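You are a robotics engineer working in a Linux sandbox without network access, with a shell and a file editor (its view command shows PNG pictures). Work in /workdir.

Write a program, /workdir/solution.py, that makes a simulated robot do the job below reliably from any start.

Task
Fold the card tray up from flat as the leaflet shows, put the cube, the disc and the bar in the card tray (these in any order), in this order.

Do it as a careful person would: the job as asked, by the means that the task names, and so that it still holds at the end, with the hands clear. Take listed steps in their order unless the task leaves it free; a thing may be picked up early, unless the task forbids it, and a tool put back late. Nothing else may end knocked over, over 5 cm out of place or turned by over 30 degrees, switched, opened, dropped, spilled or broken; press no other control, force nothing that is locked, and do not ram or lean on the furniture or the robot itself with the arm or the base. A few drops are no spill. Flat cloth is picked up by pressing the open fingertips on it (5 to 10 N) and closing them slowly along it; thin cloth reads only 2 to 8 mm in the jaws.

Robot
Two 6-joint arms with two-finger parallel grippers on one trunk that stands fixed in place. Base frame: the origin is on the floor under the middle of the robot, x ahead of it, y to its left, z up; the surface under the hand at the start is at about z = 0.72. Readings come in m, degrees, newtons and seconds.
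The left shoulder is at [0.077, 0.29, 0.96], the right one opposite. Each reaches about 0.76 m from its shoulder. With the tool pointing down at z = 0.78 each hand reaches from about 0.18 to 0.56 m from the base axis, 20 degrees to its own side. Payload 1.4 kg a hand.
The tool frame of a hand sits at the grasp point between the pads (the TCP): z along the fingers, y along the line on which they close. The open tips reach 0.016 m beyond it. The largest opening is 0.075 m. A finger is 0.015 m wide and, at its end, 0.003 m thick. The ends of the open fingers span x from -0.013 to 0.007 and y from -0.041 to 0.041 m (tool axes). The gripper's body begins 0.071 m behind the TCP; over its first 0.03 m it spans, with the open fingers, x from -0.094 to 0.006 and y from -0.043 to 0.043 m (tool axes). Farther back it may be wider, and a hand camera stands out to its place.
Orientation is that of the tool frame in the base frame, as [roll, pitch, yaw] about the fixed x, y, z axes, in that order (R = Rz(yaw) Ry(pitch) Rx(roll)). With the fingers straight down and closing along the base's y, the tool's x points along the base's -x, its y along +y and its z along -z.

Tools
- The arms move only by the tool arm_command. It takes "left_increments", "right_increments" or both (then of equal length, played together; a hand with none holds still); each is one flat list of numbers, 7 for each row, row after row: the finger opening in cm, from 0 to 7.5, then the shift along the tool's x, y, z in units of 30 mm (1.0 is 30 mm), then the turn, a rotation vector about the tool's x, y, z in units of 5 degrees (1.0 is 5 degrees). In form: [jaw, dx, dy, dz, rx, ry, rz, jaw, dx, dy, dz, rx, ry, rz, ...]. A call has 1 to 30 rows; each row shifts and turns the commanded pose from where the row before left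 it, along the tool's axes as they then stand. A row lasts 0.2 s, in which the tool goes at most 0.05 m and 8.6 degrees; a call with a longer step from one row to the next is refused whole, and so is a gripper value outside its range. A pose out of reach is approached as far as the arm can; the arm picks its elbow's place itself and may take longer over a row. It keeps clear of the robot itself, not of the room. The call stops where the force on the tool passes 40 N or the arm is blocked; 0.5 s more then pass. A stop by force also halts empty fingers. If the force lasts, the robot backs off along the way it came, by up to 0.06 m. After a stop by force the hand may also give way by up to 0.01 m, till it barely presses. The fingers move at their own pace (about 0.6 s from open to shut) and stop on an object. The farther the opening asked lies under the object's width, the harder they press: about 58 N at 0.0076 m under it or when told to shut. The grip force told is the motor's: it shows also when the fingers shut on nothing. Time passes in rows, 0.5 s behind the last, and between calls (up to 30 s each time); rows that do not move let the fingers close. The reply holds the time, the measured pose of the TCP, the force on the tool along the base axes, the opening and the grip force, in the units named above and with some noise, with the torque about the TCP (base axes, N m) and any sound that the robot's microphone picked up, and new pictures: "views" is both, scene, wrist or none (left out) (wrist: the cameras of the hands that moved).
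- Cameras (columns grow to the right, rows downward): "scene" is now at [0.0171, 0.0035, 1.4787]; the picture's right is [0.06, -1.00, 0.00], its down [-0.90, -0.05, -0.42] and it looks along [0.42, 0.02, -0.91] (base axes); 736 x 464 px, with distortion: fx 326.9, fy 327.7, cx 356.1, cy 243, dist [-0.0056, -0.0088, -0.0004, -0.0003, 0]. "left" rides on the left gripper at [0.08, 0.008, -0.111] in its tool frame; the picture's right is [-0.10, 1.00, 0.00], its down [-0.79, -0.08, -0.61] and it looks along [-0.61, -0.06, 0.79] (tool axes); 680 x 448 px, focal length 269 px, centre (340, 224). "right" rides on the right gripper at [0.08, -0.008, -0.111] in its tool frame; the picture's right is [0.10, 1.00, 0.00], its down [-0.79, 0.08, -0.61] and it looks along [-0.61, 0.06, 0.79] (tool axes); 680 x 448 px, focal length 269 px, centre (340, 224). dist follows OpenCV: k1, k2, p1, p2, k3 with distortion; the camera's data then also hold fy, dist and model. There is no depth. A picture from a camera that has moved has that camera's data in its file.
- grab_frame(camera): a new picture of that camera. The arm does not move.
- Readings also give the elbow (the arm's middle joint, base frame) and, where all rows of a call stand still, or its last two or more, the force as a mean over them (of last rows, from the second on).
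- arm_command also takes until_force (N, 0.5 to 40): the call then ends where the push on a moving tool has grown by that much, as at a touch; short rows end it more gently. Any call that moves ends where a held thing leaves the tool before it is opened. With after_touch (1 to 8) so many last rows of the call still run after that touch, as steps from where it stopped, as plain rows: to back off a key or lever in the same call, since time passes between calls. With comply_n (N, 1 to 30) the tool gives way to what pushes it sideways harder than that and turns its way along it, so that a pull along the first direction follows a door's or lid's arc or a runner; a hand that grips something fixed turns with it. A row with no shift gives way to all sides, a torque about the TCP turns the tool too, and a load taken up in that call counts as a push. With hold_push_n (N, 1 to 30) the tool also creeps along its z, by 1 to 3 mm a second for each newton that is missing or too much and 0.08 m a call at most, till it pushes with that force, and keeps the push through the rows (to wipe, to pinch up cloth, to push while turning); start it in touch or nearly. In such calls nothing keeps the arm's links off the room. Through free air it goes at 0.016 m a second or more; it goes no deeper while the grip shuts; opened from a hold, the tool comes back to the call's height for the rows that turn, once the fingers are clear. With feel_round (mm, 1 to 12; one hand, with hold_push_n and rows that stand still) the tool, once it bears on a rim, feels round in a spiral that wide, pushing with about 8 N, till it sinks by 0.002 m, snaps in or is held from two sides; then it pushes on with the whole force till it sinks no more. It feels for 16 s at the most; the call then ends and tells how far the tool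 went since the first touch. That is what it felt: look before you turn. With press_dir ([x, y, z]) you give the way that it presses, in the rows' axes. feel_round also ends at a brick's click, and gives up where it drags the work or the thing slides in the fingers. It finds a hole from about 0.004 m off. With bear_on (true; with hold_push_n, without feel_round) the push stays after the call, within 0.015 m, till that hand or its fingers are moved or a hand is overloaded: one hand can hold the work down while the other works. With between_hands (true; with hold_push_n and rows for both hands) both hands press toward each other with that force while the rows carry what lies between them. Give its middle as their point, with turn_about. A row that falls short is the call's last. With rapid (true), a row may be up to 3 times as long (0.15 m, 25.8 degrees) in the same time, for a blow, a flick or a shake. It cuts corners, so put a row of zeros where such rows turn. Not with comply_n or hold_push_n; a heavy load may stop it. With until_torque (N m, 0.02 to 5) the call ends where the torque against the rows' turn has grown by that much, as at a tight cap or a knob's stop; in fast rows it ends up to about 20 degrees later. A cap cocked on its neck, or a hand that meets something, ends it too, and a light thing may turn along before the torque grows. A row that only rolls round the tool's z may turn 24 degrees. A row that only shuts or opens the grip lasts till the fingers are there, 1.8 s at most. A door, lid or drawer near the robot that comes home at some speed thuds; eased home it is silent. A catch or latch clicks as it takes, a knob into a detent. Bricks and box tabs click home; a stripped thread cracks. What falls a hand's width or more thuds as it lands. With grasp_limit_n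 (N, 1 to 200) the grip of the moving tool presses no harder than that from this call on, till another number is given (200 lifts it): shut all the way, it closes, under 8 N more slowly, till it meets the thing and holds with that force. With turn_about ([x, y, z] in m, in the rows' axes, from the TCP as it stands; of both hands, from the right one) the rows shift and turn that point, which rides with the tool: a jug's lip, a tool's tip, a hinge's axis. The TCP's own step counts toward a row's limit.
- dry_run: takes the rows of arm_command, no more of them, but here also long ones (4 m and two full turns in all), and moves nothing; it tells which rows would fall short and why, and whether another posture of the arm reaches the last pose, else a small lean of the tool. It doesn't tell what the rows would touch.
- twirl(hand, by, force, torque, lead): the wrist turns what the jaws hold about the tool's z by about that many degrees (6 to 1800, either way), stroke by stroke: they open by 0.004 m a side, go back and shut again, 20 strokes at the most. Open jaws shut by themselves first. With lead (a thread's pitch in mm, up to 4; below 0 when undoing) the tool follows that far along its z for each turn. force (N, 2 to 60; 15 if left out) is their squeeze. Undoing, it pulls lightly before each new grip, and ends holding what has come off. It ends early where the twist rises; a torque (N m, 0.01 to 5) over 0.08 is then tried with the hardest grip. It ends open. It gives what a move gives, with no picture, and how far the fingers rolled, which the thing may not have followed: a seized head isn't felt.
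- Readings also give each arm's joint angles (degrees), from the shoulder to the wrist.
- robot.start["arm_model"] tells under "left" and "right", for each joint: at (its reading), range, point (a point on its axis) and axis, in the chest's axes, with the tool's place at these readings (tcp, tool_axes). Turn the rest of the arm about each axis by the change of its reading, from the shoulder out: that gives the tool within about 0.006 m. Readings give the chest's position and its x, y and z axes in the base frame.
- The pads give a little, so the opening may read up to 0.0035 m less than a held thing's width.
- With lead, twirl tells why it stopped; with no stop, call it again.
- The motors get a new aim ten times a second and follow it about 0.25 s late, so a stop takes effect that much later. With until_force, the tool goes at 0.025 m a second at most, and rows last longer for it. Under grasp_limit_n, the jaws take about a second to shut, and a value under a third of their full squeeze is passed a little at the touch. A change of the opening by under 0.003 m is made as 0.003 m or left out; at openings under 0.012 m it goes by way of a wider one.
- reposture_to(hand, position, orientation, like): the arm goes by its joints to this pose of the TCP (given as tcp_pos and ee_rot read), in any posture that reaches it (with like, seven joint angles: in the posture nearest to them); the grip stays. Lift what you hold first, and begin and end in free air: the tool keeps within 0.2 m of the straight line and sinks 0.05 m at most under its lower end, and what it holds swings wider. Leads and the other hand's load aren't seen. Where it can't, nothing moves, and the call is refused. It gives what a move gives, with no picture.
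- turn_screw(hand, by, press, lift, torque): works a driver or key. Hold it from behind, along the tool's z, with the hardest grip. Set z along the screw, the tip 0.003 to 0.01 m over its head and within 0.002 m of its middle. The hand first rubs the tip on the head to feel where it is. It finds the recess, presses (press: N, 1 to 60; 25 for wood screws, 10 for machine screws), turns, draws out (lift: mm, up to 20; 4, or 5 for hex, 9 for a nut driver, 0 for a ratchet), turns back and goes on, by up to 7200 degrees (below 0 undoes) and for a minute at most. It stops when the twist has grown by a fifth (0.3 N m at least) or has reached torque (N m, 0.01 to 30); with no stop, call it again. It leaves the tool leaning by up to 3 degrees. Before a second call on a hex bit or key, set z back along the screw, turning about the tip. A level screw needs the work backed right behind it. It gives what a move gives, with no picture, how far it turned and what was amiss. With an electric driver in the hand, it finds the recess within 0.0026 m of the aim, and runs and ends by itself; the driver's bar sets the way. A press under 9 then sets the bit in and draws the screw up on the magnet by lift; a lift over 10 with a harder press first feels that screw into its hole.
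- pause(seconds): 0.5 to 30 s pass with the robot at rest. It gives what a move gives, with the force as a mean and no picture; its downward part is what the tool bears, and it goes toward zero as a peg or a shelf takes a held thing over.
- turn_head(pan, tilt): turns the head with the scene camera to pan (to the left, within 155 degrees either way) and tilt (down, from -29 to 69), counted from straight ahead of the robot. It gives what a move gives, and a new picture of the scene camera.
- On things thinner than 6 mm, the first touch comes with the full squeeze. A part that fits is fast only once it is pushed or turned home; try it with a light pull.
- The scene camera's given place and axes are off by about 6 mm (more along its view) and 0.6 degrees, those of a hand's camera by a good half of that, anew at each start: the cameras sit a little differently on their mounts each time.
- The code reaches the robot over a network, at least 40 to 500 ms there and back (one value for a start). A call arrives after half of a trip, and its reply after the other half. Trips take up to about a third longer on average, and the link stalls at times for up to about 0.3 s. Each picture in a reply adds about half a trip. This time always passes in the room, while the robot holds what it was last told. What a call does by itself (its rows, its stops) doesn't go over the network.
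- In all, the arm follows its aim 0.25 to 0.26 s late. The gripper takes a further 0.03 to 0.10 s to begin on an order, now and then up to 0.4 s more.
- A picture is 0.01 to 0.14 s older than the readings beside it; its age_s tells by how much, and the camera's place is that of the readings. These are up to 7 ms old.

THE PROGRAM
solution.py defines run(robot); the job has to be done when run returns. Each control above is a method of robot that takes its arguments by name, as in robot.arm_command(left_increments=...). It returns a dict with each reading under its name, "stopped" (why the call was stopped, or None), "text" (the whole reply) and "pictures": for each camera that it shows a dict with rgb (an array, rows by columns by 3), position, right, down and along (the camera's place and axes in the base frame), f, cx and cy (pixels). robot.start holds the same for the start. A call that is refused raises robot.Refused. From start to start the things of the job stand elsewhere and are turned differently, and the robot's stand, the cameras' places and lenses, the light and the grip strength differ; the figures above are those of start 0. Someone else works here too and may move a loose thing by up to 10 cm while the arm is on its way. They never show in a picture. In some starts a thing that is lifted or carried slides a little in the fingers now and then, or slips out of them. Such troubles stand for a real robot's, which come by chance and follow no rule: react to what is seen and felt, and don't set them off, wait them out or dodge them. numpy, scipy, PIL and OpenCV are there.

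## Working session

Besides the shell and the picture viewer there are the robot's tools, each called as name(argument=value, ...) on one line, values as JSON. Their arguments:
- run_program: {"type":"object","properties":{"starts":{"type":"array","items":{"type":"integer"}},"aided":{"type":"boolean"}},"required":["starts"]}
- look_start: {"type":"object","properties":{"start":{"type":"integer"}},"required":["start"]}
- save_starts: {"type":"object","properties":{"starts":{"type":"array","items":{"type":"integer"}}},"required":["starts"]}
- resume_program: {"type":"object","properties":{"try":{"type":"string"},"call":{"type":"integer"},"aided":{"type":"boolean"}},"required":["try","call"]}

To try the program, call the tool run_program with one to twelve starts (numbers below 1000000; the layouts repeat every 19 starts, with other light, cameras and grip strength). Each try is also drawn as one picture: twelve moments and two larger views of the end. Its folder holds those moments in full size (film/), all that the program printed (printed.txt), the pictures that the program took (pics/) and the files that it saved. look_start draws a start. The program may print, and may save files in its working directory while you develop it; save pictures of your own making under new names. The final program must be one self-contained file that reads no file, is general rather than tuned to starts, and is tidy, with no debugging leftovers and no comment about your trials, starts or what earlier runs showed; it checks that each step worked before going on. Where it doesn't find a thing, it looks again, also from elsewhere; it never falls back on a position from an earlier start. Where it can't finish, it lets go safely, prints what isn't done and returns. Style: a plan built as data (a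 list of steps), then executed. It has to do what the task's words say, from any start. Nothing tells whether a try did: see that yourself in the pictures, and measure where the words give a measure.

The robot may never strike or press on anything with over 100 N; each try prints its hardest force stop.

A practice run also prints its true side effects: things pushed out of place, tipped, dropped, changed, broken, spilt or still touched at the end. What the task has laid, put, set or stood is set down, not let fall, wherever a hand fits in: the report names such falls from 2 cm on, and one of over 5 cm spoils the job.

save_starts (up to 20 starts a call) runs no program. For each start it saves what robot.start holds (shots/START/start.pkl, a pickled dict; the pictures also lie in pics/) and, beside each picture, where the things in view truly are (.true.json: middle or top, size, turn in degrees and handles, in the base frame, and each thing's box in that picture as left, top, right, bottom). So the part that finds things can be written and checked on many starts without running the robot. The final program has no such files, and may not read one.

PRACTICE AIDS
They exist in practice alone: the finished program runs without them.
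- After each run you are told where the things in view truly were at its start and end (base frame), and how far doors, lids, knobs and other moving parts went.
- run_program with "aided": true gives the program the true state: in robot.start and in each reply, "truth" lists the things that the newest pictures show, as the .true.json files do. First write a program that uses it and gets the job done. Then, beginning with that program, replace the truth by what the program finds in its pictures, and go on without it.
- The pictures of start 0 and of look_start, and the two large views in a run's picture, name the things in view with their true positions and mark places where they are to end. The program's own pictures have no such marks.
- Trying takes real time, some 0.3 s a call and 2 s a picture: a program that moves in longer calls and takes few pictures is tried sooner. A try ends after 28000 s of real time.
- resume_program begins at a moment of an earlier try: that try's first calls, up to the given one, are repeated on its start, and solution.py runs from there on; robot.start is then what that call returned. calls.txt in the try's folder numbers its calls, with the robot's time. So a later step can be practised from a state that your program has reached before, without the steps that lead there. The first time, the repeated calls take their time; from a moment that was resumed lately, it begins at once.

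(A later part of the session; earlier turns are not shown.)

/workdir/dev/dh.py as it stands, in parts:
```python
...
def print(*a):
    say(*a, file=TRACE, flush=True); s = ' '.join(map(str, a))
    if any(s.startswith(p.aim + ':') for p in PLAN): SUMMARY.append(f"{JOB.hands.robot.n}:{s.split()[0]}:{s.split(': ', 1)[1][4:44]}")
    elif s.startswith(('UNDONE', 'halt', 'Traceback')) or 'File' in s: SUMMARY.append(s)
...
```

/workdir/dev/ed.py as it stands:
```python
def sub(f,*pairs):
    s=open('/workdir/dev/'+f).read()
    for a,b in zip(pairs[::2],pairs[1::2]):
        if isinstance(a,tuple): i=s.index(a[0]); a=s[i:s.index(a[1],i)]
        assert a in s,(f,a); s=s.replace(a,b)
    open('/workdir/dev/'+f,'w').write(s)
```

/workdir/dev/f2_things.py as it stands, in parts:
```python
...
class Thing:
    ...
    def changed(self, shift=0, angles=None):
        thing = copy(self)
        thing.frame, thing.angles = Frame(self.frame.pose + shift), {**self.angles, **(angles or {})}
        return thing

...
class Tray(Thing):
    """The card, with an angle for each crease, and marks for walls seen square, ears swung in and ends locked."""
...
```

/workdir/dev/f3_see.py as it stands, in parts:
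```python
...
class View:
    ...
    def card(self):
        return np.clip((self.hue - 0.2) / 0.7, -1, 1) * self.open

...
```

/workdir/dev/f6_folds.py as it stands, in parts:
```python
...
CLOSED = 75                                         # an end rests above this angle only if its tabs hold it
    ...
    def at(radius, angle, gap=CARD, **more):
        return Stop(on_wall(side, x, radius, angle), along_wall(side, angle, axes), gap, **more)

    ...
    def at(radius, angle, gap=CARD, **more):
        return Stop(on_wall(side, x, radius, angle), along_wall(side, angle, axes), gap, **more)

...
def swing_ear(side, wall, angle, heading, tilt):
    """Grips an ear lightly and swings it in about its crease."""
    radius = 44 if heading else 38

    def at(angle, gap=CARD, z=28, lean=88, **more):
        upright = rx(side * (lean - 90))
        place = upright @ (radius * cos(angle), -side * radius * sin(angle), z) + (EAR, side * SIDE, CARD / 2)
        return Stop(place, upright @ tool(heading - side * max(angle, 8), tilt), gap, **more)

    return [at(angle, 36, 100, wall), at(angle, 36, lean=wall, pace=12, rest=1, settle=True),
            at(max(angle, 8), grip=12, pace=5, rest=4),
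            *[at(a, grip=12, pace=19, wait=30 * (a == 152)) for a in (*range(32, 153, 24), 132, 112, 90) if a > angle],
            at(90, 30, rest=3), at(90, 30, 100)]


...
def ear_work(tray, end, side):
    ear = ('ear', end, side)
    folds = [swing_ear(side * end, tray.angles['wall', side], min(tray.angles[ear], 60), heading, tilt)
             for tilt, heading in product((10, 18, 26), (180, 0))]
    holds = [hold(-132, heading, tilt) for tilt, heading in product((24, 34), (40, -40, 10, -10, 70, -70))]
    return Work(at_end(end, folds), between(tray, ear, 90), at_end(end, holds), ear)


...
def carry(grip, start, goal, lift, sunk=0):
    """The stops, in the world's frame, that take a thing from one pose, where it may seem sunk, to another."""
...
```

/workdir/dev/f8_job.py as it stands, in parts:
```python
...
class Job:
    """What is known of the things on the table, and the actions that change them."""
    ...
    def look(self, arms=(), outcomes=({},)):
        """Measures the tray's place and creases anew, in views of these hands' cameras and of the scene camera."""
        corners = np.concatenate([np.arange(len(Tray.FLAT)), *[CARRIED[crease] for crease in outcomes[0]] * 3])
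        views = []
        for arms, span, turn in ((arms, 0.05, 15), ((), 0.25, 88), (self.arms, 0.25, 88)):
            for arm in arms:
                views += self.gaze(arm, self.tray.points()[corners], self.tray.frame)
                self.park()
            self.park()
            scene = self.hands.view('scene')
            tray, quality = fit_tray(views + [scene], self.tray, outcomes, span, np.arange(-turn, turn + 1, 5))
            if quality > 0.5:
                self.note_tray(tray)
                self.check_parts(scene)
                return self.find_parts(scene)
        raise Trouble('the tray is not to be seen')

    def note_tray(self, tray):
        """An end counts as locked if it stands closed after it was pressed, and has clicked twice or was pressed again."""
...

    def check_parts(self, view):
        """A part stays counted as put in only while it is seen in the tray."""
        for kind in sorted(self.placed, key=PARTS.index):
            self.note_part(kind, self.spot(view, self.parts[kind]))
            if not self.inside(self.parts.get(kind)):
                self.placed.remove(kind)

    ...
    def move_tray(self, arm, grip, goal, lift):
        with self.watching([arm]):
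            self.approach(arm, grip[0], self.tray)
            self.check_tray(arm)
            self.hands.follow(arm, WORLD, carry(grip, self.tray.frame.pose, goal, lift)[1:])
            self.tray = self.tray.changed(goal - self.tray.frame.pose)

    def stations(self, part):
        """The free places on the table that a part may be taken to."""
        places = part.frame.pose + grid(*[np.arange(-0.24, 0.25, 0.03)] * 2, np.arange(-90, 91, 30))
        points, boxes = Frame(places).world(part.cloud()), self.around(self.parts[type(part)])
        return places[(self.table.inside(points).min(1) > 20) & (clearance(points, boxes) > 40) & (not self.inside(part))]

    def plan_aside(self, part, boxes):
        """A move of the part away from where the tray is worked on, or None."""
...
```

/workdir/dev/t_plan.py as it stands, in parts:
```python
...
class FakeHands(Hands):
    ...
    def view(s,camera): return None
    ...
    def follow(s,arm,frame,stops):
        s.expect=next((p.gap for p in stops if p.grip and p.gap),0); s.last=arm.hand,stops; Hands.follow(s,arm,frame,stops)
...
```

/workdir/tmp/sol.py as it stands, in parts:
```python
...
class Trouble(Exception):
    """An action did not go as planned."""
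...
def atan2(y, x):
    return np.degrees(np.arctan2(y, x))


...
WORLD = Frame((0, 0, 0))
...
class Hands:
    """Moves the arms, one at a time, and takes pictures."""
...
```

```bash
cd /workdir/dev; cat f7_plan.py mk.sh dh.py t_ears.py t_pic.py ed.py
```

```text
# ---------------------------------------------------------------------------------------------------- planning

FOOTPRINT = np.concatenate([cuboid(98, 62, 0), cuboid(145, 40, 0)])      # what of the tray has to lie on the table
TRAY_AREA = np.arange(0.29, 0.52, 0.02), np.arange(-0.24, 0.07, 0.02)    # where the two hands can work on it
# Where a hand's camera may look from: the hand's heading off the arm's, its tilt and roll, and the distance.
GAZES = grid(np.arange(-100, 101, 20), np.arange(-10, 51, 10), (-20, 0, 20), (0.22, 0.28))
SIGHT = unit(np.array([-0.4, 0, 0.92]))             # a line of sight past the fingertips, in tool axes


def first(findings):
    return next(filter(None, findings), None)


def apart(poses, others):
    return norm(wrap(poses - others) * (1, 1, 0.002))


def off_centre(poses):
    return norm(poses[..., :2] - [axis.mean() for axis in TRAY_AREA])


def boxes_of(things):
    return [box for thing in things for box in thing.boxes()]


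def clearance(points, boxes):
    """For rows of points, how many mm each row keeps from all boxes."""
    return np.min([box.distance(points).min(-1) for box in boxes], 0) * 1000


def leeway(arm, stops, poses, boxes):
    """The joint aims for stops on a thing at each of its poses, and the least reach or room that they have to spare."""
    q, spare = arm.solve(*placed(stops, Frame(poses)))
    spare = spare.min(1)
    ok, gaps = spare > 0, np.array([stop.gap for stop in stops])
    spare[ok] = np.minimum(spare[ok], arm.room(q[ok], gaps, boxes + [arm.neighbour]).min(1))
    return q, spare


def choose(arms, work, poses, boxes, least):
    """For each pose of the tray, the first way to do the work there: the numbers of fold, arm and hold, or -1."""
    choice, holds = np.full((len(poses), 3), -1), {}
    for (i, fold), (k, arm) in product(enumerate(work.folds), enumerate(arms)):
        left = np.flatnonzero(choice[:, 0] < 0)
        q, spare = leeway(arm, fold, poses[left], boxes)
        for j, held in enumerate(work.holds if np.any(spare > least) else []):
            both = (spare > least) & (choice[left, 0] < 0)
            if held:
                if (k, j) not in holds:
                    holds[k, j] = leeway(arms[1 - k], held, poses, boxes)
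                both &= holds[k, j][1][left] > least
                others = arms[1 - k].balls(holds[k, j][0][left[both], -1:], held[-1].gap)
                both[both] = arm.room(q[both], np.array([stop.gap for stop in fold]), [], others).min(1) > 0
            choice[left[both]] = i, k, j
    return choice


def can_carry(arm, grip, start, goal, lift, boxes):
    return leeway(arm, carry(grip, start, goal, lift), WORLD.pose[None], boxes)[1][0] > 2


def carries(arms, thing, grips, goals, costs, boxes, lifts):
    """Ways to take the thing to one of the goals, the cheapest first: the arm, grip, goal and lift."""
    start, offers = thing.frame.pose, []
    goals = np.column_stack([goals[:, :2], start[2] + wrap(goals[:, 2] - start[2])])
    costs = costs + norm(goals[:, :2] - start[:2]) * 2 + np.abs(goals[:, 2] - start[2]) / 150
    for (rank, grip), arm in product(enumerate(grips), arms):
        spare = leeway(arm, grip, start[None], boxes)[1][0]
        if spare > 3:
            fits = np.flatnonzero(np.abs(goals[:, 2] - start[2]) < (1 if grip[2].press else 360))
            spare = np.minimum(spare, leeway(arm, grip, goals[fits], boxes)[1])
            totals = costs[fits] + rank / len(grips) + np.maximum(12 - spare, 0) / 20
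            offers += [(totals[k], arm, grip, goals[fits[k]]) for k in np.argsort(totals) if spare[k] > 3][:40]
    cloud = thing.cloud()
    for _, arm, grip, goal in sorted(offers, key=lambda offer: offer[0])[:400]:
        for lift in [0] if grip[2].press else lifts:
            swept = Frame(np.linspace(start, goal, 16)).world(cloud + UP * max(lift - thing.droop, 0))
            if clearance(swept[2:], boxes + [SHELF]).min() > 6 and can_carry(arm, grip, start, goal, lift, boxes):
                yield arm, grip, goal, lift


def find_move(arms, thing, grips, goals, costs, stations, boxes, lifts, fetching=()):
    """A carry to one of the goals, or else to a station from which another carry leads there, or None.

    If none of the grips reaches the thing, lists of less sure ones may fetch it to a station nearby.
    """
    direct = first(carries(arms, thing, grips, goals, costs, boxes, lifts))
    if direct:
        return direct
    onward, tried = np.full(len(stations), np.inf), [thing.frame.pose]
    for (rank, grip), arm in product(enumerate(grips), arms):
        if np.any(leeway(arm, grip, goals, boxes)[1] > 3):
            left = np.flatnonzero(np.isinf(onward))
            onward[left[leeway(arm, grip, stations[left], boxes)[1] > 10]] = 2 * rank / len(grips)
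    useful = np.isfinite(onward) & (apart(stations, thing.frame.pose) > 0.04)
    moves = [carries(arms, thing, ways, stations[useful], onward[useful] * (1 if ways is grips else 0.12), boxes, (25, *lifts))
             for ways in (grips, *fetching)]
    for move in chain(*moves):
        if apart(move[2], tried).min() > 0.04:
            if first(carries(arms, thing.changed(move[2] - thing.frame.pose), grips, goals, costs, boxes, lifts)):
                return move
            tried.append(move[2])


def viewpoints(arm, points, boxes):
    """Joint aims from which the hand's camera looks at these points, the camera's places and the shares in view."""
    turned, tilt, roll, distance = GAZES.T
    target = points.mean(0)
    R = tool(atan2(*(target - arm.chain.foot)[1::-1]) + turned, tilt, roll)
    eyes = target - R @ SIGHT * distance[:, None]
    q, spare = arm.solve(eyes - R @ arm.lens[0], R)
    right, down, along = np.moveaxis((points - eyes[:, None]) @ (R @ arm.lens[1]), -1, 0)
    seen = ((np.abs(right) < 1.2 * along) & (down > -0.8 * along) & (down < 0.15 * along)).mean(1)
    ok = (spare > 8) & (arm.room(q, OPEN, boxes + [TOP]) > 30)
    return q[ok], eyes[ok], seen[ok]


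#!/bin/bash
# ./mk.sh            -> the final program;  ./mk.sh 'SETTINGS' [files] -> with the dev harness
cd /workdir/dev; cat f1_base.py f2_things.py f3_see.py f4_arm.py f5_move.py f6_folds.py f7_plan.py f8_job.py > ../solution.py
if [ $# -gt 0 ]; then cat dh.py >> ../solution.py; echo "$1" >> ../solution.py; shift; for f in $@; do cat $f >> ../solution.py; done; fi
python -m py_compile ../solution.py


# ======================================================================== dev harness
import pickle, time, traceback, os
np.set_printoptions(precision=1, suppress=True, linewidth=200)
RESUME, UNTIL, ACTS, VERBOSE = None, 99, 999, False
class Halt(Exception): pass
say, TRACE, SUMMARY = print, open('trace.txt', 'w'), []
def print(*a):
    say(*a, file=TRACE, flush=True); s = ' '.join(map(str, a))
    if any(s.startswith(p.aim + ':') for p in PLAN): SUMMARY.append(f"{JOB.hands.robot.n}:{s.split()[0]}:{s.split(': ', 1)[1][4:44]}")
    elif s.startswith(('UNDONE', 'halt', 'Traceback')) or 'File' in s: SUMMARY.append(s)
class Spy:
    def __init__(s, robot, state):
        s.r, s.Refused, s.log = robot, robot.Refused, []
        s.start = state['start'] if state else dict(robot.start)
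        s.n, s.known = (state['n'], state['known']) if state else (0, {})
        s.t = robot.start['time_s']; s.note(robot.start)
    def note(s, o):
        if o.get('pictures') and 'truth' in o: s.known.update({t['name']: t for t in o['truth']})
        s.t = o.get('time_s', s.t)
    def __getattr__(s, name):
        def f(**kw):
            if VERBOSE and name == 'arm_command': kw['views'] = VERBOSE
            o = getattr(s.r, name)(**kw); s.n += 1; s.note(o)
            s.log.append((s.n, name, kw, {k: bool(v) if k == 'pictures' else v for k, v in o.items()}))
            for line in o['text'].split('\n'):
                if not line.startswith(('left_', 'right_', 'chest', 'head', 'time', 'left joints', 'right joints', 'truth', 'stops so far')) and line.strip() not in ('', 'taken'): print(f'   [{s.n}]', line[:150])
            return o
        return f
def short(c): return c[0][0] + ''.join('+' if k > 0 else '-' for k in c[1:])
def true_angles(job):
    K = job.hands.robot.known
    if 'card tray' not in K: return {}
    f = 1 if abs(wrap(K['card tray']['yaw'] - job.tray.frame.yaw)) < 90 else -1
    E, S = {f: 'right', -f: 'left'}, {f: 'back', -f: 'front'}
    name = lambda c: f'{S[c[1]]} wall' if c[0] == 'wall' else f'{E[c[1]]} {S[c[2]]} ear' if c[0] == 'ear' else E[c[1]] + {'outer': ' outer wall', 'top': ' wall top', 'inner': ' inner wall'}[c[0]]
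    return {c: K.get('card tray ' + name(c), {'now': np.nan})['now'] for c in Tray.CREASES}
def report(job):
    if not job.tray: return ''
    K, T, t = job.hands.robot.known, true_angles(job), job.tray
    s = f'({t.frame.pose[0]:.3f},{t.frame.pose[1]:.3f},{wrap(t.frame.yaw):.0f})'
    if T: s += f" err {(t.frame.pose[:2] - K['card tray']['centre'][:2]) * 1000} {wrap(t.frame.yaw - K['card tray']['yaw'], 180):.0f}"
    old = getattr(job, 'shown', {}); job.shown = {c: (a, T.get(c, a)) for c, a in t.angles.items()}
    for c, (a, b) in reversed(job.shown.items()):
        if max(abs(a - old.get(c, (0, 0))[0]), abs(b - old.get(c, (0, 0))[1])) > 2.5: s += f' {short(c)} {a:.0f}' + (f'/{b:.0f}' if T else '')
        else: job.shown[c] = old.get(c, (0, 0))
    return s
def parts_report(job):
    K = job.hands.robot.known
    return ' '.join(f"{k.name}{'*' * (k in job.placed)} " + (f"{(p.frame.pose[:2] - K[k.name]['centre'][:2]) * 1000}{wrap(p.frame.yaw - K[k.name]['yaw'] - 90, k.period):.0f}" if k.name in K else str(p.frame.pose * (1000, 1000, 1))) for k, p in job.parts.items())
def save_state(job):
    spy = job.hands.robot
    d = dict(start=spy.start, n=spy.n, known=spy.known, head=dict(job.hands.cameras['scene'].__dict__),
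             arms=[{k: v for k, v in a.__dict__.items() if k not in ('chain', 'neighbour')} for a in job.hands.arms],
             table=job.table and job.table.points()[:, :2], tray=job.tray and (job.tray.frame.pose, job.tray.angles), marks=job.tray and job.tray.marks, leaflet=job.leaflet and job.leaflet.frame.pose,
             parts={k.name: p.frame.pose for k, p in job.parts.items()}, placed=[k.name for k in job.placed],
             rest={k: v for k, v in job.__dict__.items() if k not in ('hands', 'arms', 'table', 'tray', 'leaflet', 'parts', 'placed', 'head_poses', 'shown')})
    pickle.dump(d, open(f'state_{spy.n}.pkl', 'wb'))
def load_state(job, d):
    job.hands.cameras['scene'].__dict__.update(d['head'])
    for a, v in zip(job.hands.arms, d['arms']): a.__dict__.update(v)
    if d['tray']: job.table, job.tray, job.leaflet = Table(d['table']), Tray(*d['tray']), Leaflet(d['leaflet'])
    if d['tray']: job.tray = job.tray.marked(*d.get('marks', d['rest'].get('marks', ())))
    job.parts = {k: k(d['parts'][k.name]) for k in PARTS if k.name in d['parts']}; job.placed = {k for k in PARTS if k.name in d['placed']}
    job.__dict__.update({k: v for k, v in d['rest'].items() if k != 'clicks' or 'marks' in d['rest'] or 'marks' in d})
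def pack(view): return {k: v.astype(np.float16) if k in ('hue', 'light', 'open') else v for k, v in view.__dict__.items()}
_fit_tray, _follow, FITS, NOTES = fit_tray, Hands.follow, [], []
def fit_tray(views, tray, outcomes, span, yaws):
    out = _fit_tray(views, tray, outcomes, span, yaws); NOTES.append(f'q{out[1]:.2f}')
    pickle.dump(dict(views=[pack(v) for v in views], tray=(tray.frame.pose, tray.angles), marks=tray.marks, outcomes=outcomes, span=span, yaws=yaws,
                     out=(out[0].frame.pose, out[0].angles, out[1]), truth=JOB.tray and true_angles(JOB), known=JOB.hands.robot.known), open(f'fit_{JOB.hands.robot.n}.pkl', 'wb'))
    return out
def follow(self, arm, frame, stops):
    if len(stops) > 1:
        R = stops[0].R
        NOTES.append(f'{arm.hand[0]}{len(stops)}@{self.robot.n}')
    _follow(self, arm, frame, stops)
Hands.follow = follow
def wrapped(step):
    def act(job):
        global ACTS
        if ACTS <= 0: raise Halt
        ACTS -= 1
        try: step.act(job)
        finally:
            print(f"{job.hands.robot.n} t{job.hands.robot.t:.0f} {step.aim.split()[0]} {' '.join(NOTES)} {report(job)} {parts_report(job) if step.aim.split()[0] in ('put', 'find', 'learn') else ''}"); NOTES.clear()
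            if not job.away(): save_state(job)
    return replace(step, act=act)
def run(robot):
    global JOB
    state = RESUME and pickle.load(open('/workdir/runs/' + RESUME, 'rb'))
    if state: open('resumed.txt', 'w').write(RESUME)
    spy = Spy(robot, state); JOB = job = Job(spy)
    if state: load_state(job, state); report(job) if job.tray else 0
    try:
        if 'experiment' in globals(): return experiment(job)
        undone = carry_out(job, [wrapped(s) for s in PLAN[state['step'] if state and 'step' in state else FIRST:UNTIL]])
        print('UNDONE', [s.aim for s in undone][:1], 'clicks', {k: len(v) for k, v in job.clicks.items() if v})
    except Halt: print('halt')
    except Exception: print(traceback.format_exc()[-900:])
    finally: pickle.dump(spy.log, open('log.pkl', 'wb')); say(' | '.join(SUMMARY)[-700:], f'calls {spy.n} t {spy.t:.0f}')
FIRST = 0
exec(open('t_pic.py').read())
rows=[]
for f in sorted(glob.glob('/workdir/runs/0[89]*/fit_*.pkl')):
    d=pickle.load(open(f,'rb')); T=d['truth']
    if not T or min(d['out'][1]['wall',s] for s in SIGNS)<75 or d['out'][2]<0.5: continue
    tray=Tray(*d['out'][:2]); V=[]
    for p in d['views']:
        v=View.__new__(View); v.__dict__.update({k:x.astype(np.float32) if k in('hue','light','open') else x for k,x in p.items()}); V.append(v)
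    ev=[(v,v.card()) for v in V]
    for c in tray.angles:
        if c[0]=='ear' and tray.angles['outer',c[1]]<75 and np.isfinite(T[c]):
            g=covered(ev,tray.changed(0,{c:-6}))-covered(ev,tray.changed(0,{c:90})); rows.append((g,T[c],len(V),tray.angles['outer',c[1]],tray.angles[c],f[14:],c))
pickle.dump(rows,open('../tmp/ears.pkl','wb'))
for name,sel in (('out',lambda r:r[1]<10 and r[4]<10),('in',lambda r:r[1]>70)):
  for nv in (1,2):
    G=np.array([r[0] for r in rows if sel(r) and min(r[2],2)==nv]); print(name,nv,len(G),np.percentile(G,[0,1,5,10,25,50,75,90,99,100]) if len(G) else '')
for r in sorted([r for r in rows if r[1]>70],key=lambda r:-r[0])[:8]: print(r)
"""dev: view(run, n) -> the View of call n, with calibration and hidden arms; load(run, n) -> state"""
import sys,pickle,json,glob,re,os,numpy as np
exec(''.join(open(f'/workdir/dev/{f}.py').read() for f in 'f1_base f2_things f3_see f4_arm f5_move f6_folds f7_plan f8_job'.split()))
np.set_printoptions(precision=1,suppress=True,linewidth=200)
def load(run,n=9999):
    run='/workdir/runs/'+run.replace(':','_start')
    k=max(k for f in glob.glob(run+'/state_*.pkl') if (k:=int(re.findall(r'state_(\d+)',f)[0]))<n); return pickle.load(open(f'{run}/state_{k}.pkl','rb'))
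def views(run):
    d=load(run); run='/workdir/runs/'+run.replace(':','_start'); arms={}
    for h,v in zip(HANDS,d['arms']): arms[h]=Arm(d['start'],h); arms[h].__dict__.update(v)
    head=Head(); head.__dict__.update(d['head'])
    G=pickle.load(open(run+'/log.pkl','rb')); F=sorted(glob.glob(run+'/pics/*.png'),key=lambda f:int(f.split('/')[-1].split('_')[0])); F=F[-sum(bool(g[3].get('pictures')) for g in G):]; k=-1; last={}; out={}
    for n,name,kw,o in G:
        last={**last,**o}
        if not o.get('pictures'): continue
        k+=1
        def make(c=kw.get('camera','scene'),f=F[k],last=last):
            for a in arms.values(): a.read(last)
            pic=json.load(open(f[:-3]+'json')); pic['rgb']=cv2.imread(f)[...,::-1]; v=(head if c=='scene' else arms[c]).view(pic); v.hide_shelf(); v.rgb=pic['rgb']; v.truth={t['name']:t for t in last.get('truth',[])}
            for a in arms.values(): v.hide(a.balls(a.q,a.width),RADII+.003)
            return v
        make.camera=kw.get('camera','scene'); out[n]=make
    return out
def paint(v,things,image=None,r=None,z=3):
    im=np.clip(v.rgb[...,::-1]*1.5,0,255).astype(np.uint8).copy() if image is None else cv2.cvtColor(((image+1)*127).astype(np.uint8),cv2.COLOR_GRAY2BGR)
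    x,y=v.project(things[0].frame.origin+UP*.01).astype(int) if r else (0,0)
    if r: im=cv2.getRectSubPix(im,(2*r,2*r),(float(x)-.5,float(y)-.5))
    im=cv2.resize(im,None,fx=z,fy=z,interpolation=cv2.INTER_CUBIC)
    for th,col in zip(things,((0,255,0),(0,0,255),(255,128,0))):
        uv=(v.project(th.points())-((x-r,y-r) if r else 0)+.5)*z
        for h in v.outline(th)[1]: cv2.polylines(im,[uv[h].astype(np.int32)],True,col,1)
    return im
exec(open('/workdir/dev/draw.py').read())
def job_at(run,n=9999):
    d=load(run,n)
    class R: start=d['start']
    job=Job(R)
    for a,v in zip(job.hands.arms,d['arms']): a.__dict__.update(v)
    job.table,job.tray,job.leaflet=Table(d['table']),Tray(*d['tray']).marked(*d['marks']),Leaflet(d['leaflet'])
    job.parts={k:k(d['parts'][k.name]) for k in PARTS if k.name in d['parts']}; job.placed={k for k in PARTS if k.name in d['placed']}; job.d=d
    return job
def sub(f,*pairs):
    s=open('/workdir/dev/'+f).read()
    for a,b in zip(pairs[::2],pairs[1::2]):
        if isinstance(a,tuple): i=s.index(a[0]); a=s[i:s.index(a[1],i)]
        assert a in s,(f,a); s=s.replace(a,b)
    open('/workdir/dev/'+f,'w').write(s)
```

```bash
cd /workdir/dev; python - <<'E'
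from ed import sub
sub('f8_job.py',
"""            self.hands.follow(arm, WORLD, carry(grip, self.tray.frame.pose, goal, lift)[1:])
            self.tray = self.tray.changed(goal - self.tray.frame.pose)
""",
"""            try:
                self.hands.follow(arm, WORLD, carry(grip, self.tray.frame.pose, goal, lift)[1:])
            except Trouble:                         # the tray looks alike from both ends; the hand tells how far it has turned
                tip, R = arm.tip(arm.q)
                R = R @ grip[2].R.T
                goal = np.r_[(tip - R @ grip[2].place / 1000)[:2], atan2(R[1, 0], R[0, 0])]
                raise
            finally:
                self.tray = self.tray.changed(goal - self.tray.frame.pose)
""",
"""                self.note_tray(tray)
                self.check_parts(scene)
""",
"""                self.note_tray(tray)
                self.check_ears(views + [scene])
                self.check_parts(scene)
""",
"""    def check_parts(self, view):
""",
"""    def check_ears(self, views):
        \"\"\"An ear at an open end stays counted as swung in unless it is seen to stand out.\"\"\"
        score = partial(covered, [(view, view.card()) for view in views])
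        for ear in sorted(self.tray.marks & set(Tray.CREASES)):
            outward = self.tray.changed(0, {ear: 0})
            if self.tray.angles['outer', ear[1]] < CLOSED and score(outward) > score(self.tray) + 100:
                self.tray, outward.marks = outward, outward.marks - {ear}

    def check_parts(self, view):
""")
sub('f6_folds.py',
"""    radius = 44 if heading else 38
""","""    radius, wide = 44 if heading else 38, 54 if angle > 30 else 36
""",
"[at(angle, 36, 100, wall), at(angle, 36, lean=wall,","[at(angle, wide, 100, wall), at(angle, wide, lean=wall,",
"min(tray.angles[ear], 60)","min(tray.angles[ear], 70)")
E
awk 'length>130' f[1-8]_*.py
sed -i 's/{c:-6}/{c:0}/' t_ears.py; OMP_NUM_THREADS=1 timeout 500 python t_ears.py; cat ../runs/097_start114/trace.txt | grep -v '^   \[' | tail -30; ls ../runs | tail -5
```

```text
out 1 2 [0. 0. 0. 0. 0. 0. 0. 0. 0. 0.]
out 2 379 [-346.  -240.1  -62.    -2.2   60.5  295.8 1192.4 2530.  3863.1 4093.8]
in 1 6 [-279.  -278.8 -278.1 -277.2 -272.1 -255.9  -63.1   -0.4   -0.     0. ]
in 2 567 [-4745.2 -3262.2 -2359.8 -1843.7 -1208.7  -543.4  -234.4   -56.3     2.1    52.8]
(52.762058936059475, 90.5, 2, 0.0, 89.5, '084_start51/fit_322.pkl', ('ear', -1, -1))
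(12.9945239724766, 90.7, 2, 0.0, 89.5, '082_start30/fit_378.pkl', ('ear', -1, -1))
(9.032139476425073, 90.3, 2, 0.0, 89.5, '082_start33/fit_303.pkl', ('ear', -1, -1))
(7.3971713688151794, 90.2, 2, np.float64(29.13379304849743), 89.5, '083_start41/fit_465.pkl', ('ear', 1, 1))
(5.311880901455879, 83.0, 2, 0.0, 89.5, '084_start66/fit_456.pkl', ('ear', -1, 1))
(2.249950220808387, 91.5, 2, 0.0, 89.5, '084_start50/fit_395.pkl', ('ear', -1, -1))
(2.000000000029104, 90.6, 2, 0.0, 89.5, '084_start51/fit_283.pkl', ('ear', -1, -1))
(1.3102155327796936, 90.5, 2, 0.0, 89.5, '090_start105/fit_337.pkl', ('ear', -1, -1))
6 t12 find q1.00 (0.312,-0.104,-165) err [-14.2   4.8] -0 disc [-16.6   2.2]-2 cube [-15.2   0.5]-5 bar [-16.1   3.1]-1
42 t85 learn q1.00 (0.326,-0.107,-165) err [-0.4  2.1] 0 disc [-1.9  1.9]-0 cube [-3.3 -1. ]-7 bar [-2.5  3.1]1
67 t160 stand r10@44 q1.00 (0.328,-0.111,-165) err [1.6 1.4] 0 w+ 19/13 
96 t238 stand r11@69 q1.00 (0.328,-0.114,-164) err [1.8 1.7] 1 w+ 28/29 
117 t290 stand r10@98 q0.99 (0.329,-0.120,-165) err [1.8 2.5] -0 w+ 72/72 
142 t366 stand r10@119 q0.99 (0.325,-0.117,-165) err [-0.8  1.9] 1 w- 14/14 
170 t447 stand r11@144 q0.98 (0.324,-0.111,-165) err [-0.9  2. ] 1 w- 27/27 
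180 t479 stand r11@172 q0.96 (0.371,-0.042,134) err [-0.5  2.7] 0 
202 t531 stand l10@182 q0.98 (0.373,-0.038,134) err [-1.5  2.5] 0 w- 73/72 
216 t594 crease l11@204 q0.97 (0.373,-0.043,134) err [-0.3  1.8] -0 w+ 87/86 e-+ -6/-8 e++ -7/-8 
228 t652 crease l11@218 q0.92 (0.375,-0.036,133) err [0.5 2.7] 0 w- 86/87 w+ 69/70 e-- -4/-8 e+- -7/-8 
241 t681 crease r7@230 q0.99 (0.371,-0.038,133) err [-0.3  2.1] -0 w+ 88/86 e-- -7/-8 
264 t766 swing l2@243 r13@248 q0.97 (0.370,-0.037,133) err [-1.9  2.9] 0 e-+ 90/90 
275 t800 swing r11@266 q0.99 (0.328,-0.103,63) err [-0.1  3.1] -0 
297 t886 swing r2@277 l13@282 q0.97 (0.327,-0.102,63) err [0.1 2.5] 0 e++ 90/92 
317 t971 swing r2@299 l13@304 q0.96 (0.327,-0.101,63) err [0.2 2. ] 0 e-- -10/-8 e+- 90/90 
337 t1046 swing l2@319 r13@324 q1.00 (0.327,-0.102,63) err [-0.1  2.3] 0 e-- 90/90 
351 t1082 roll l12@339 q0.97 (0.333,-0.103,64) err [0.2 2.5] -0 w+ 85/85 o+ 18/17 
363 t1114 roll l12@353 q1.00 (0.334,-0.104,64) err [-1.3  2.1] 0 o+ 30/29 
400 t1208 roll r2@365 l41@372 q1.00 (0.336,-0.102,64) err [-0.2  2.5] -0 w- 90/88 w+ 90/88 e-+ 90/87 o+ 90/89 t+ 90/92 i+ 90/87 
414 t1242 roll r12@402 q0.96 (0.334,-0.101,63) err [0.5 2.7] 0 o- 30/29 
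427 t1282 roll l9@416 q1.00 (0.347,-0.098,83) err [0.  2.7] 0 
456 t1363 roll l2@429 r41@435 q0.99 (0.351,-0.099,85) err [0.1 2.6] 1 e-+ 90/90 o- 90/90 t- 90/93 i- 90/87 
UNDONE [] clicks {('locked', 1): 2, ('locked', -1): 2}
096_start122
096_start123
096_start124
096_start125
097_start114
```

```bash
cd /workdir/dev; cat > x_flip.py <<'E'
_load = load_state
def load_state(job, d):
    _load(job, d); job.tray = job.tray.changed((0, 0, 180))
E
./mk.sh 'RESUME="097_start114/state_275.pkl"; FIRST=4; UNTIL=6' x_flip.py; echo ok; head -3 ../runs/097_start114/calls.txt; sed -n 275,277p ../runs/097_start114/calls.txt | cut -c1-150
```

```text
ok
1 2.5 s arm_command
2 4.9 s arm_command
3 7.0 s arm_command
275 800.5 s grab_frame
276 809.1 s arm_command
277 809.2 s grab_frame
```

resume_program(try="097_start114", call=275, aided=true)

```text
start 114: the program ran to its end; ended at 1495 s after 230 calls; force stops 0; side effects: none; picture: runs/098_start114/film.png
truly, at the start (base frame, m): card tray middle [0.326, -0.109, 0.721], turned -165.0 degrees; cube middle [0.438, 0.164, 0.736], turned 66.0 degrees; card tray inside top [0.327, -0.113, 0.723], turned -165.0 degrees; disc middle [0.531, 0.146, 0.73], turned 163.0 degrees; bar middle [0.557, 0.08, 0.729], turned 145.0 degrees; card tray right outer wall middle [0.205, -0.141, 0.721], turned to 0.0 degrees (shut 90.0, open 0.0); card tray front wall middle [0.303, -0.024, 0.721], turned to 0.0 degrees (shut 90.0, open 0.0); card tray right front ear middle [0.185, -0.057, 0.721], turned to 0.0 degrees (shut 90.0, open 0.0); card tray right wall top middle [0.176, -0.149, 0.721], turned to 0.0 degrees (shut 90.0, open 0.0); card tray right inner wall middle [0.148, -0.157, 0.721], turned to 0.0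 degrees (shut 90.0, open 0.0); card tray right back ear middle [0.23, -0.224, 0.721], turned to 0.0 degrees (shut 90.0, open 0.0); card tray back wall middle [0.348, -0.194, 0.721], turned to 0.0 degrees (shut 90.0, open 0.0); card tray left front ear middle [0.421, 0.006, 0.721], turned to 0.0 degrees (shut 90.0, open 0.0); card tray left outer wall middle [0.446, -0.077, 0.721], turned to 0.0 degrees (shut 90.0, open 0.0); card tray left wall top middle [0.475, -0.069, 0.721], turned to 0.0 degrees (shut 90.0, open 0.0); card tray left back ear middle [0.466, -0.162, 0.721], turned to 0.0 degrees (shut 90.0, open 0.0)
truly, at the end (base frame, m): card tray middle [0.357, -0.118, 0.721], turned 83.0 degrees; cube middle [0.438, 0.164, 0.736], turned 66.0 degrees; card tray inside top [0.353, -0.117, 0.723], turned 83.0 degrees; disc middle [0.531, 0.146, 0.73], turned 163.0 degrees; bar middle [0.557, 0.08, 0.729], turned 145.0 degrees; card tray left wall top middle [0.345, -0.212, 0.774], turned to 92.4 degrees (shut 90.0, open 0.0); black hose plug middle [0.174, -0.518, 0.727], turned 45.0 degrees; black air hose middle [0.076, -0.421, 0.724]; card tray left back ear middle [0.311, -0.208, 0.746], turned to 89.5 degrees (shut 90.0, open 0.0); card tray left outer wall middle [0.345, -0.215, 0.748], turned to 89.5 degrees (shut 90.0, open 0.0); card tray left inner wall middle [0.346, -0.208, 0.748], turned to 86.8 degrees (shut 90.0, open 0.0); red hose plug middle [0.148, -0.558, 0.727], turned 45.0 degrees; red air hose middle [0.043, -0.453, 0.724]; yellow hose plug middle [0.115, -0.591, 0.727], turned 45.0 degrees; yellow air hose middle [0.01, -0.486, 0.724]; card tray back wall middle [0.296, -0.11, 0.748], turned to 90.6 degrees (shut 90.0, open 0.0)
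truly, parts that move: card tray right outer wall turns from 90 (shut) to 0 (open) degrees: 0 at the start, -0.1 to 90.5 on the way, 89.5 at the end; card tray front wall turns from 90 (shut) to 0 (open) degrees: 0 at the start, 0 to 145 on the way, 89.4 at the end; card tray right front ear turns from 90 (shut) to 0 (open) degrees: 0 at the start, -19.6 to 152 on the way, 89.5 at the end; card tray right wall top turns from 90 (shut) to 0 (open) degrees: 0 at the start, -0.1 to 93.9 on the way, 92.5 at the end; card tray right inner wall turns from 90 (shut) to 0 (open) degrees: 0 at the start, -0.1 to 110.7 on the way, 86.7 at the end; card tray right back ear turns from 90 (shut) to 0 (open) degrees: 0 at the start, -19.2 to 151.9 on the way, 89.5 at the end; card tray back wall turns from 90 (shut) to 0 (open) degrees: 0 at the start, 0 to 144.9 on the way, 90.6 at the end; card tray left front ear turns from 90 (shut) to 0 (open) degrees: 0 at the start, -19.6 to 151.9 on the way, 89.5 at the end
377:swing:right hand does not hold what it should | UNDONE [] clicks {('locked', 1): 2, ('locked', -1): 2} calls 505 t 1495
```

```bash
cd /workdir/dev; cat ../runs/098_start114/trace.txt | cut -c1-220 | tail -30
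```

```text
298 t877 swing l2@277 r13@284 q0.93 (0.329,-0.104,-118) err [0.6 1.9] 0 e-+ 0/-8 e+- -3/90 e++ 90/90 
320 t961 swing r2@300 l13@306 q0.95 (0.329,-0.103,-118) err [-0.1  2.6] 0 e-+ 90/90 
340 t1044 swing r2@322 l13@327 q0.93 (0.329,-0.103,-117) err [0.  2.3] 1 e-- 90/91 
351 t1077 swing r9@342 q0.96 (0.349,-0.102,-98) err [-0.9  1.9] -0 
377 t1132 swing l2@353 r13@360 q1.00 (0.352,-0.101,-99) err [0.5 2.6] 0 e+- 103/90 
swing the ears in: the right hand does not hold what it should
400 t1213 swing l2@379 r11@385 q1.00 (0.353,-0.103,-98) err [0.  2.2] -0 e+- 90/90 
412 t1248 roll r12@402 q0.82 (0.351,-0.101,-99) err [0.4 2.6] 0 o+ 30/30 
   [428] heard: click, click
446 t1335 roll l2@414 r41@420 q0.99 (0.353,-0.107,-99) err [-0.3  2. ] 0 w- 90/88 w+ 90/88 e-+ 90/85 o+ 90/90 t+ 90/93 i+ 90/87 
460 t1371 roll l12@448 q0.99 (0.357,-0.112,-98) err [2.3 3.7] 1 w- 90/91 o- 18/18 
474 t1407 roll l12@462 q1.00 (0.359,-0.115,-98) err [1.1 1.5] 0 o- 28/28 
   [486] heard: click, click
505 t1495 roll r2@476 l41@480 q1.00 (0.357,-0.115,-97) err [-0.1  2.8] 0 e-+ 90/90 o- 90/90 t- 90/92 i- 90/87 
UNDONE [] clicks {('locked', 1): 2, ('locked', -1): 2}
```

```bash
cd /workdir/dev; cat > x_cut.py <<'E'
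_f, _look, ONCE = Hands.follow, Job.look, [1]
def cut(self, arm, frame, stops):
    if frame is WORLD and len(stops) > 6 and ONCE:
        ONCE.pop(); _f(self, arm, frame, stops[:-5]); raise Trouble('forced')
    _f(self, arm, frame, stops)
Hands.follow = cut
def look(self, *a, **k):
    print('before look', self.tray.frame.pose * (1000, 1000, 1)); _look(self, *a, **k); print('after look', self.tray.frame.pose * (1000, 1000, 1))
Job.look = look
E
./mk.sh 'RESUME="097_start114/state_264.pkl"; FIRST=4; ACTS=2' x_cut.py; echo ok
```

```text
ok
```

resume_program(try="097_start114", call=264, aided=true)

```text
start 114: the program ran to its end; ended at 894 s after 37 calls; force stops 0; side effects: none; picture: runs/099_start114/film.png
truly, at the start (base frame, m): card tray middle [0.326, -0.109, 0.721], turned -165.0 degrees; cube middle [0.438, 0.164, 0.736], turned 66.0 degrees; card tray inside top [0.327, -0.113, 0.723], turned -165.0 degrees; disc middle [0.531, 0.146, 0.73], turned 163.0 degrees; bar middle [0.557, 0.08, 0.729], turned 145.0 degrees; card tray right outer wall middle [0.205, -0.141, 0.721], turned to 0.0 degrees (shut 90.0, open 0.0); card tray front wall middle [0.303, -0.024, 0.721], turned to 0.0 degrees (shut 90.0, open 0.0); card tray right front ear middle [0.185, -0.057, 0.721], turned to 0.0 degrees (shut 90.0, open 0.0); card tray right wall top middle [0.176, -0.149, 0.721], turned to 0.0 degrees (shut 90.0, open 0.0); card tray right inner wall middle [0.148, -0.157, 0.721], turned to 0.0 degrees (shut 90.0, open 0.0); card tray right back ear middle [0.23, -0.224, 0.721], turned to 0.0 degrees (shut 90.0, open 0.0); card tray back wall middle [0.348, -0.194, 0.721], turned to 0.0 degrees (shut 90.0, open 0.0); card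 tray left front ear middle [0.421, 0.006, 0.721], turned to 0.0 degrees (shut 90.0, open 0.0); card tray left outer wall middle [0.446, -0.077, 0.721], turned to 0.0 degrees (shut 90.0, open 0.0); card tray left wall top middle [0.475, -0.069, 0.721], turned to 0.0 degrees (shut 90.0, open 0.0); card tray left back ear middle [0.466, -0.162, 0.721], turned to 0.0 degrees (shut 90.0, open 0.0)
truly, at the end (base frame, m): card tray middle [0.339, -0.09, 0.722], turned 80.0 degrees; cube middle [0.438, 0.164, 0.736], turned 66.0 degrees; card tray inside top [0.335, -0.089, 0.723], turned 80.0 degrees; disc middle [0.531, 0.146, 0.73], turned 163.0 degrees; bar middle [0.557, 0.08, 0.729], turned 145.0 degrees; black hose plug middle [0.174, -0.518, 0.727], turned 45.0 degrees; card tray left inner wall middle [0.308, -0.271, 0.722], turned to -0.0 degrees (shut 90.0, open 0.0); black air hose middle [0.076, -0.421, 0.724]; card tray left wall top middle [0.313, -0.242, 0.722], turned to 0.7 degrees (shut 90.0, open 0.0); card tray left back ear middle [0.288, -0.177, 0.748], turned to 90.0 degrees (shut 90.0, open 0.0); red hose plug middle [0.148, -0.558, 0.727], turned 45.0 degrees; red air hose middle [0.043, -0.453, 0.724]; card tray left outer wall middle [0.318, -0.213, 0.722], turned to -0.0 degrees (shut 90.0, open 0.0); card tray left front ear middle [0.384, -0.221, 0.747], turned to -8.2 degrees (shut 90.0, open 0.0); card tray right back ear middle [0.294, 0.042, 0.746], turned to -7.9 degrees (shut 90.0, open 0.0); card tray right inner wall middle [0.37, 0.092, 0.722], turned to -0.0 degrees (shut 90.0, open 0.0)
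truly, parts that move: card tray right outer wall turns from 90 (shut) to 0 (open) degrees: 0 at the start, -0.1 to 0.5 on the way, 0.2 at the end; card tray front wall turns from 90 (shut) to 0 (open) degrees: 0 at the start, 0 to 145 on the way, 86.8 at the end; card tray right front ear turns from 90 (shut) to 0 (open) degrees: 0 at the start, -19.6 to 151 on the way, 89.3 at the end; card tray right wall top turns from 90 (shut) to 0 (open) degrees: 0 at the start, -0.1 to 0.3 on the way, 0.3 at the end; card tray right inner wall turns from 90 (shut) to 0 (open) degrees: 0 at the start, 0 to 0 on the way, -0 at the end; card tray right back ear turns from 90 (shut) to 0 (open) degrees: 0 at the start, -19.2 to 0.1 on the way, -7.9 at the end; card tray back wall turns from 90 (shut) to 0 (open) degrees: 0 at the start, 0 to 144.9 on the way, 86.6 at the end; card tray left front ear turns from 90 (shut) to 0 (open) degrees: 0 at the start, -19.6 to 0.2 on the way, -8.2 at the end
280:swing:ed | halt calls 301 t 894
```

```bash
cd /workdir/dev; cat ../runs/099_start114/trace.txt | cut -c1-220 | tail -30
```

```text
   [270] stopped in row 13 (right hand): the force on the tool changed by as much as was asked; the commanded pose now lies on the row's line, as far along as 
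before look [341.  -82.5  81.3]
after look [338.8 -87.8  80.4]
280 t807 swing r6@266 q0.99 (0.339,-0.088,80) err [-0.2  2.2] 0 
swing the ears in: forced
before look [338.1 -87.1  80.4]
after look [338.6 -87.3  80.3]
301 t894 swing r2@282 l13@288 q0.99 (0.339,-0.087,80) err [-0.4  2.7] 0 e+- 90/89 
halt
```

```bash
cd /workdir/runs; grep -h "stopped in row" 0[89]*/trace.txt | sed 's/\[[0-9]*\]//; s/row [0-9]*/row N/' | cut -c1-110 | sort | uniq -c | sort -rn | head; for s in 115 123 124; do echo $s; cat 096_start$s/printed.txt | cut -c1-260; done; cat /workdir/dev/lg.py
```

```text
      8     stopped in row N (left hand): the held thing left the tool; the commanded pose is now the measured one
      5 put the disc in the tray: the left arm was held up: stopped in row N (left hand): the held thing left the tool
      4     stopped in row N (right hand): the force on the tool passed its limit at 40 N (the readings are from after
      2 stand the long walls up: the right arm was held up: stopped in row N (right hand): the force on the tool passe
      2 roll the ends over and lock their tabs: the right arm was held up: stopped in row N (right hand): the force on
      2 put the cube in the tray: the left arm was held up: stopped in row N (left hand): the held thing left the tool
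      1 put the bar in the tray: the right arm was held up: stopped in row N (right hand): the force on the tool passe
      1 put the bar in the tray: the left arm was held up: stopped in row N (left hand): the held thing left the tool;
      1     stopped in row N (right hand): the force on the tool passed its limit at 43 N (the readings are from after
      1     stopped in row N (right hand): the force on the tool changed by as much as was asked; the commanded pose n
115
stand the long walls up: the right arm was held up: stopped in row 1 (right hand): the force on the tool passed its limit at 40 N (the readings are from after the stop); the commanded pose is now the measured one
put the disc in the tray: the disc is not to be seen
put the cube in the tray: the tray is not where it was
The tray is folded and holds the three parts.
123
stand the long walls up: the right arm was held up: stopped in row 1 (right hand): the force on the tool passed its limit at 40 N (the readings are from after the stop); the commanded pose is now the measured one
stand the long walls up: the right arm was held up: stopped in row 1 (right hand): the force on the tool passed its limit at 40 N (the readings are from after the stop); the commanded pose is now the measured one
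stand the long walls up: the right arm was held up: stopped in row 1 (right hand): the force on the tool passed its limit at 40 N (the readings are from after the stop); the commanded pose is now the measured one
The tray is folded and holds the three parts.
124
stand the long walls up: the right arm was held up: stopped in row 1 (right hand): the force on the tool passed its limit at 40 N (the readings are from after the stop); the commanded pose is now the measured one
The tray is folded and holds the three parts.
"""dev: python lg.py RUN a b  -> readings of calls a..b in the tray frame of the last state before a"""
import os,sys,pickle,glob,re,numpy as np
exec(''.join(open(f'/workdir/dev/{f}.py').read() for f in 'f1_base f2_things f3_see f4_arm'.split()))
np.set_printoptions(precision=1,suppress=True,linewidth=200)
run=glob.glob(f'/workdir/runs/{sys.argv[1]}'.replace(':','_start')+('' if ':' in sys.argv[1] else '*'))[0]; a,b=int(sys.argv[2]),int(sys.argv[3])
if len(sys.argv)>4: sf='/workdir/runs/'+sys.argv[4]
else:
    k=max([n for f in glob.glob(run+'/state_*.pkl') if (n:=int(re.findall(r'state_(\d+)',f)[0]))<a],default=None)
    sf=f'{run}/state_{k}.pkl' if k is not None else '/workdir/runs/'+open(run+'/resumed.txt').read()
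d=pickle.load(open(sf,'rb')); arms={}
for h,v in zip(HANDS,d['arms']): arms[h]=Arm(d['start'],h); arms[h].__dict__.update(v)
F=Frame(d['tray'][0])
def ang(R):
    R=F.R.T@R@np.diag([-1,1,-1]); h,t,r=Rotation.from_matrix(R).as_euler('ZYX',degrees=True); return f'h{h:.0f} t{-t:.0f} r{r:.0f}'
hs=[]
for n,name,kw,o in pickle.load(open(run+'/log.pkl','rb')):
    if not a<=n<=b or 'left_tcp_pos' not in o: continue
    hs=[h for h in HANDS if f'{h}_increments' in kw] or (hs if name=='pause' else [])
    for h in hs:
        arm=arms[h]; arm.read(o); p,R=arm.tip(arm.q); rows=np.reshape(kw.get(f'{h}_increments',[0]*7),(-1,7))
        T=' '.join(f"{''.join(w[0] for w in t['name'].split()[2:])}={t['now']:.0f}" for t in o.get('truth',[]) if abs(t.get("now",0))>2 and (not os.environ.get("ONLY") or re.search(os.environ["ONLY"],t["name"]))) if o.get('pictures') else ''
        print(n,h[0],len(rows) if name!='pause' else 'P',f'tip {F.local(p)} {ang(R)} F {F.R.T@o[h+"_ft_force"]} jaw {rows[-1,0]*10:.0f}/{arm.width:.1f} g{o[h+"_grip_force"]:.0f}',T,o['stopped'] or '')
```

```bash
cd /workdir/runs; grep -n "passed its limit" 0[789]*/trace.txt | grep '\[' | cut -c1-120
```

```text
078_start1/trace.txt:3:   [67] stopped in row 1 (right hand): the force on the tool passed its limit at 41 N (the readin
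078_start16/trace.txt:5:   [108] stopped in row 1 (right hand): the force on the tool passed its limit at 40 N (the read
078_start16/trace.txt:11:   [221] stopped in row 1 (right hand): the force on the tool passed its limit at 40 N (the rea
079_start11/trace.txt:17:   [298] stopped in row 14 (right hand): the force on the tool passed its limit at 46 N (the re
079_start11/trace.txt:23:   [360] stopped in row 14 (right hand): the force on the tool passed its limit at 46 N (the re
079_start7/trace.txt:5:   [107] stopped in row 4 (right hand): the force on the tool passed its limit at 44 N (the readi
079_start7/trace.txt:20:   [320] stopped in row 14 (right hand): the force on the tool passed its limit at 41 N (the rea
079_start7/trace.txt:26:   [351] stopped in row 14 (right hand): the force on the tool passed its limit at 44 N (the rea
079_start8/trace.txt:15:   [292] stopped in row 7 (right hand): the force on the tool passed its limit at 52 N (the read
079_start9/trace.txt:22:   [449] stopped in row 3 (left hand): the force on the tool passed its limit at 42 N (the readi
079_start9/trace.txt:25:   [475] stopped in row 19 (left hand): the force on the tool passed its limit at 40 N (the read
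083_start48/trace.txt:12:   [201] stopped in row 1 (right hand): the force on the tool passed its limit at 40 N (the rea
084_start42/trace.txt:25:   [472] stopped in row 22 (right hand): the force on the tool passed its limit at 43 N (the re
084_start50/trace.txt:30:   [477] stopped in row 3 (right hand): the force on the tool passed its limit at 40 N (the rea
084_start66/trace.txt:29:   [524] stopped in row 21 (right hand): the force on the tool passed its limit at 40 N (the re
090_start105/trace.txt:7:   [155] stopped in row 1 (right hand): the force on the tool passed its limit at 40 N (the rea
```

```bash
cd /workdir/dev; python lg.py 090:105 143 156; echo; python lg.py 083:48 186 202
```

```text
144 r 25 tip [310.5  44.8 238.4] h106 t10 r-0 F [-1.2  0.8  1.3] jaw 75/74.6 g0  
146 r 17 tip [ -1.2 -93.9  84.2] h-180 t5 r-3 F [ 2.2 -1.3  2.2] jaw 71/71.7 g0  
148 r 6 tip [  0.4 -92.9  14.9] h-180 t5 r-3 F [ 1.3 -0.8  1.4] jaw 71/71.7 g0  
149 r 5 tip [  1.4 -93.   -1.3] h-180 t4 r-3 F [ 2.1 -2.  12.6] jaw 71/71.4 g0  
150 r 2 tip [  1.9 -92.5  -2.8] h-180 t4 r-4 F [ 2.3 -4.4 21.7] jaw 71/71.4 g0  
151 r 1 tip [  1.9 -92.3  -3.6] h-180 t4 r-4 F [ 1.5 -5.  24.2] jaw 71/71.0 g0  
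152 r 1 tip [  2.  -91.3  -3.1] h180 t4 r-4 F [-0.  -7.7 24.7] jaw 71/71.0 g0  
153 r 1 tip [  1.7 -90.1  -3.2] h180 t4 r-4 F [ 0.8 -6.3 23.5] jaw 68/67.8 g0  
154 r 1 tip [  1.7 -89.4  -3.2] h180 t4 r-4 F [-0.7 -7.1 24.2] jaw 65/66.2 g8  
155 r 1 tip [  0.9 -90.9  -1.1] h180 t4 r-4 F [-0.3 -4.1  6.3] jaw 62/63.0 g10  stopped in row 1 (right hand): the force on the tool passed its limit at 40 N (the readings are from after the stop); the commanded pose is now the measured one
156 r 5 tip [  1.1 -92.3  -0.6] h180 t4 r-4 F [-3.4 -3.4  6.4] jaw 75/74.9 g0  

187 r 12 tip [308.9  54.2 237.6] h105 t11 r-0 F [-0.7  2.8  1.8] jaw 75/75.0 g0  
189 r 17 tip [ -5.  -80.6  83. ] h180 t5 r-3 F [3.5 0.2 0.9] jaw 71/71.0 g0  
191 r 7 tip [ -5.1 -81.1  11.6] h180 t5 r-3 F [1.8 0.1 2.1] jaw 71/71.0 g0  
192 r 3 tip [ -5.5 -80.4   9.3] h180 t5 r-3 F [ 5.5 -0.1  1.8] jaw 71/71.0 g0  
193 r 3 tip [ -5.  -81.1   9.4] h180 t5 r-3 F [-2.2  0.7  0.2] jaw 71/71.0 g0  
194 r 4 tip [ -2.6 -80.4  -1.1] h180 t4 r-4 F [ 0.  -0.9  9.4] jaw 71/70.8 g0  
195 r 2 tip [ -2.1 -80.3  -2.6] h-180 t4 r-4 F [ 2.9 -4.1 19.2] jaw 71/70.8 g0  
196 r 1 tip [ -1.8 -79.6  -3.4] h180 t4 r-4 F [-1.3 -5.4 24.2] jaw 71/70.7 g0  
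197 r 1 tip [ -1.8 -78.7  -3. ] h180 t4 r-4 F [-0.  -7.9 24.1] jaw 71/70.6 g0  
198 r 1 tip [ -2.  -77.5  -2.9] h180 t4 r-4 F [-0.1 -6.2 22.7] jaw 68/67.2 g0  
199 r 1 tip [ -1.8 -77.   -3.1] h180 t4 r-4 F [-2.  -6.1 23.4] jaw 65/66.1 g10  
200 r 1 tip [ -1.9 -77.   -3.1] h180 t4 r-4 F [ 1.8 -9.9 22.7] jaw 62/65.7 g21  
201 r 1 tip [ -2.6 -81.6  -0.5] h180 t4 r-4 F [ 1.  -2.2  4.6] jaw 59/56.7 g6  stopped in row 1 (right hand): the force on the tool passed its limit at 40 N (the readings are from after the stop); the commanded pose is now the measured one
202 r 5 tip [ -2.4 -81.8  -0.4] h179 t4 r-3 F [-2.5 -1.2  6.1] jaw 71/70.6 g0  
```

```bash
cd /workdir/dev; ./mk.sh; cp ../solution.py bak/solution_100.py; grep -c "dev harness" ../solution.py; wc -l ../solution.py
```

```text
0
1835 ../solution.py
```

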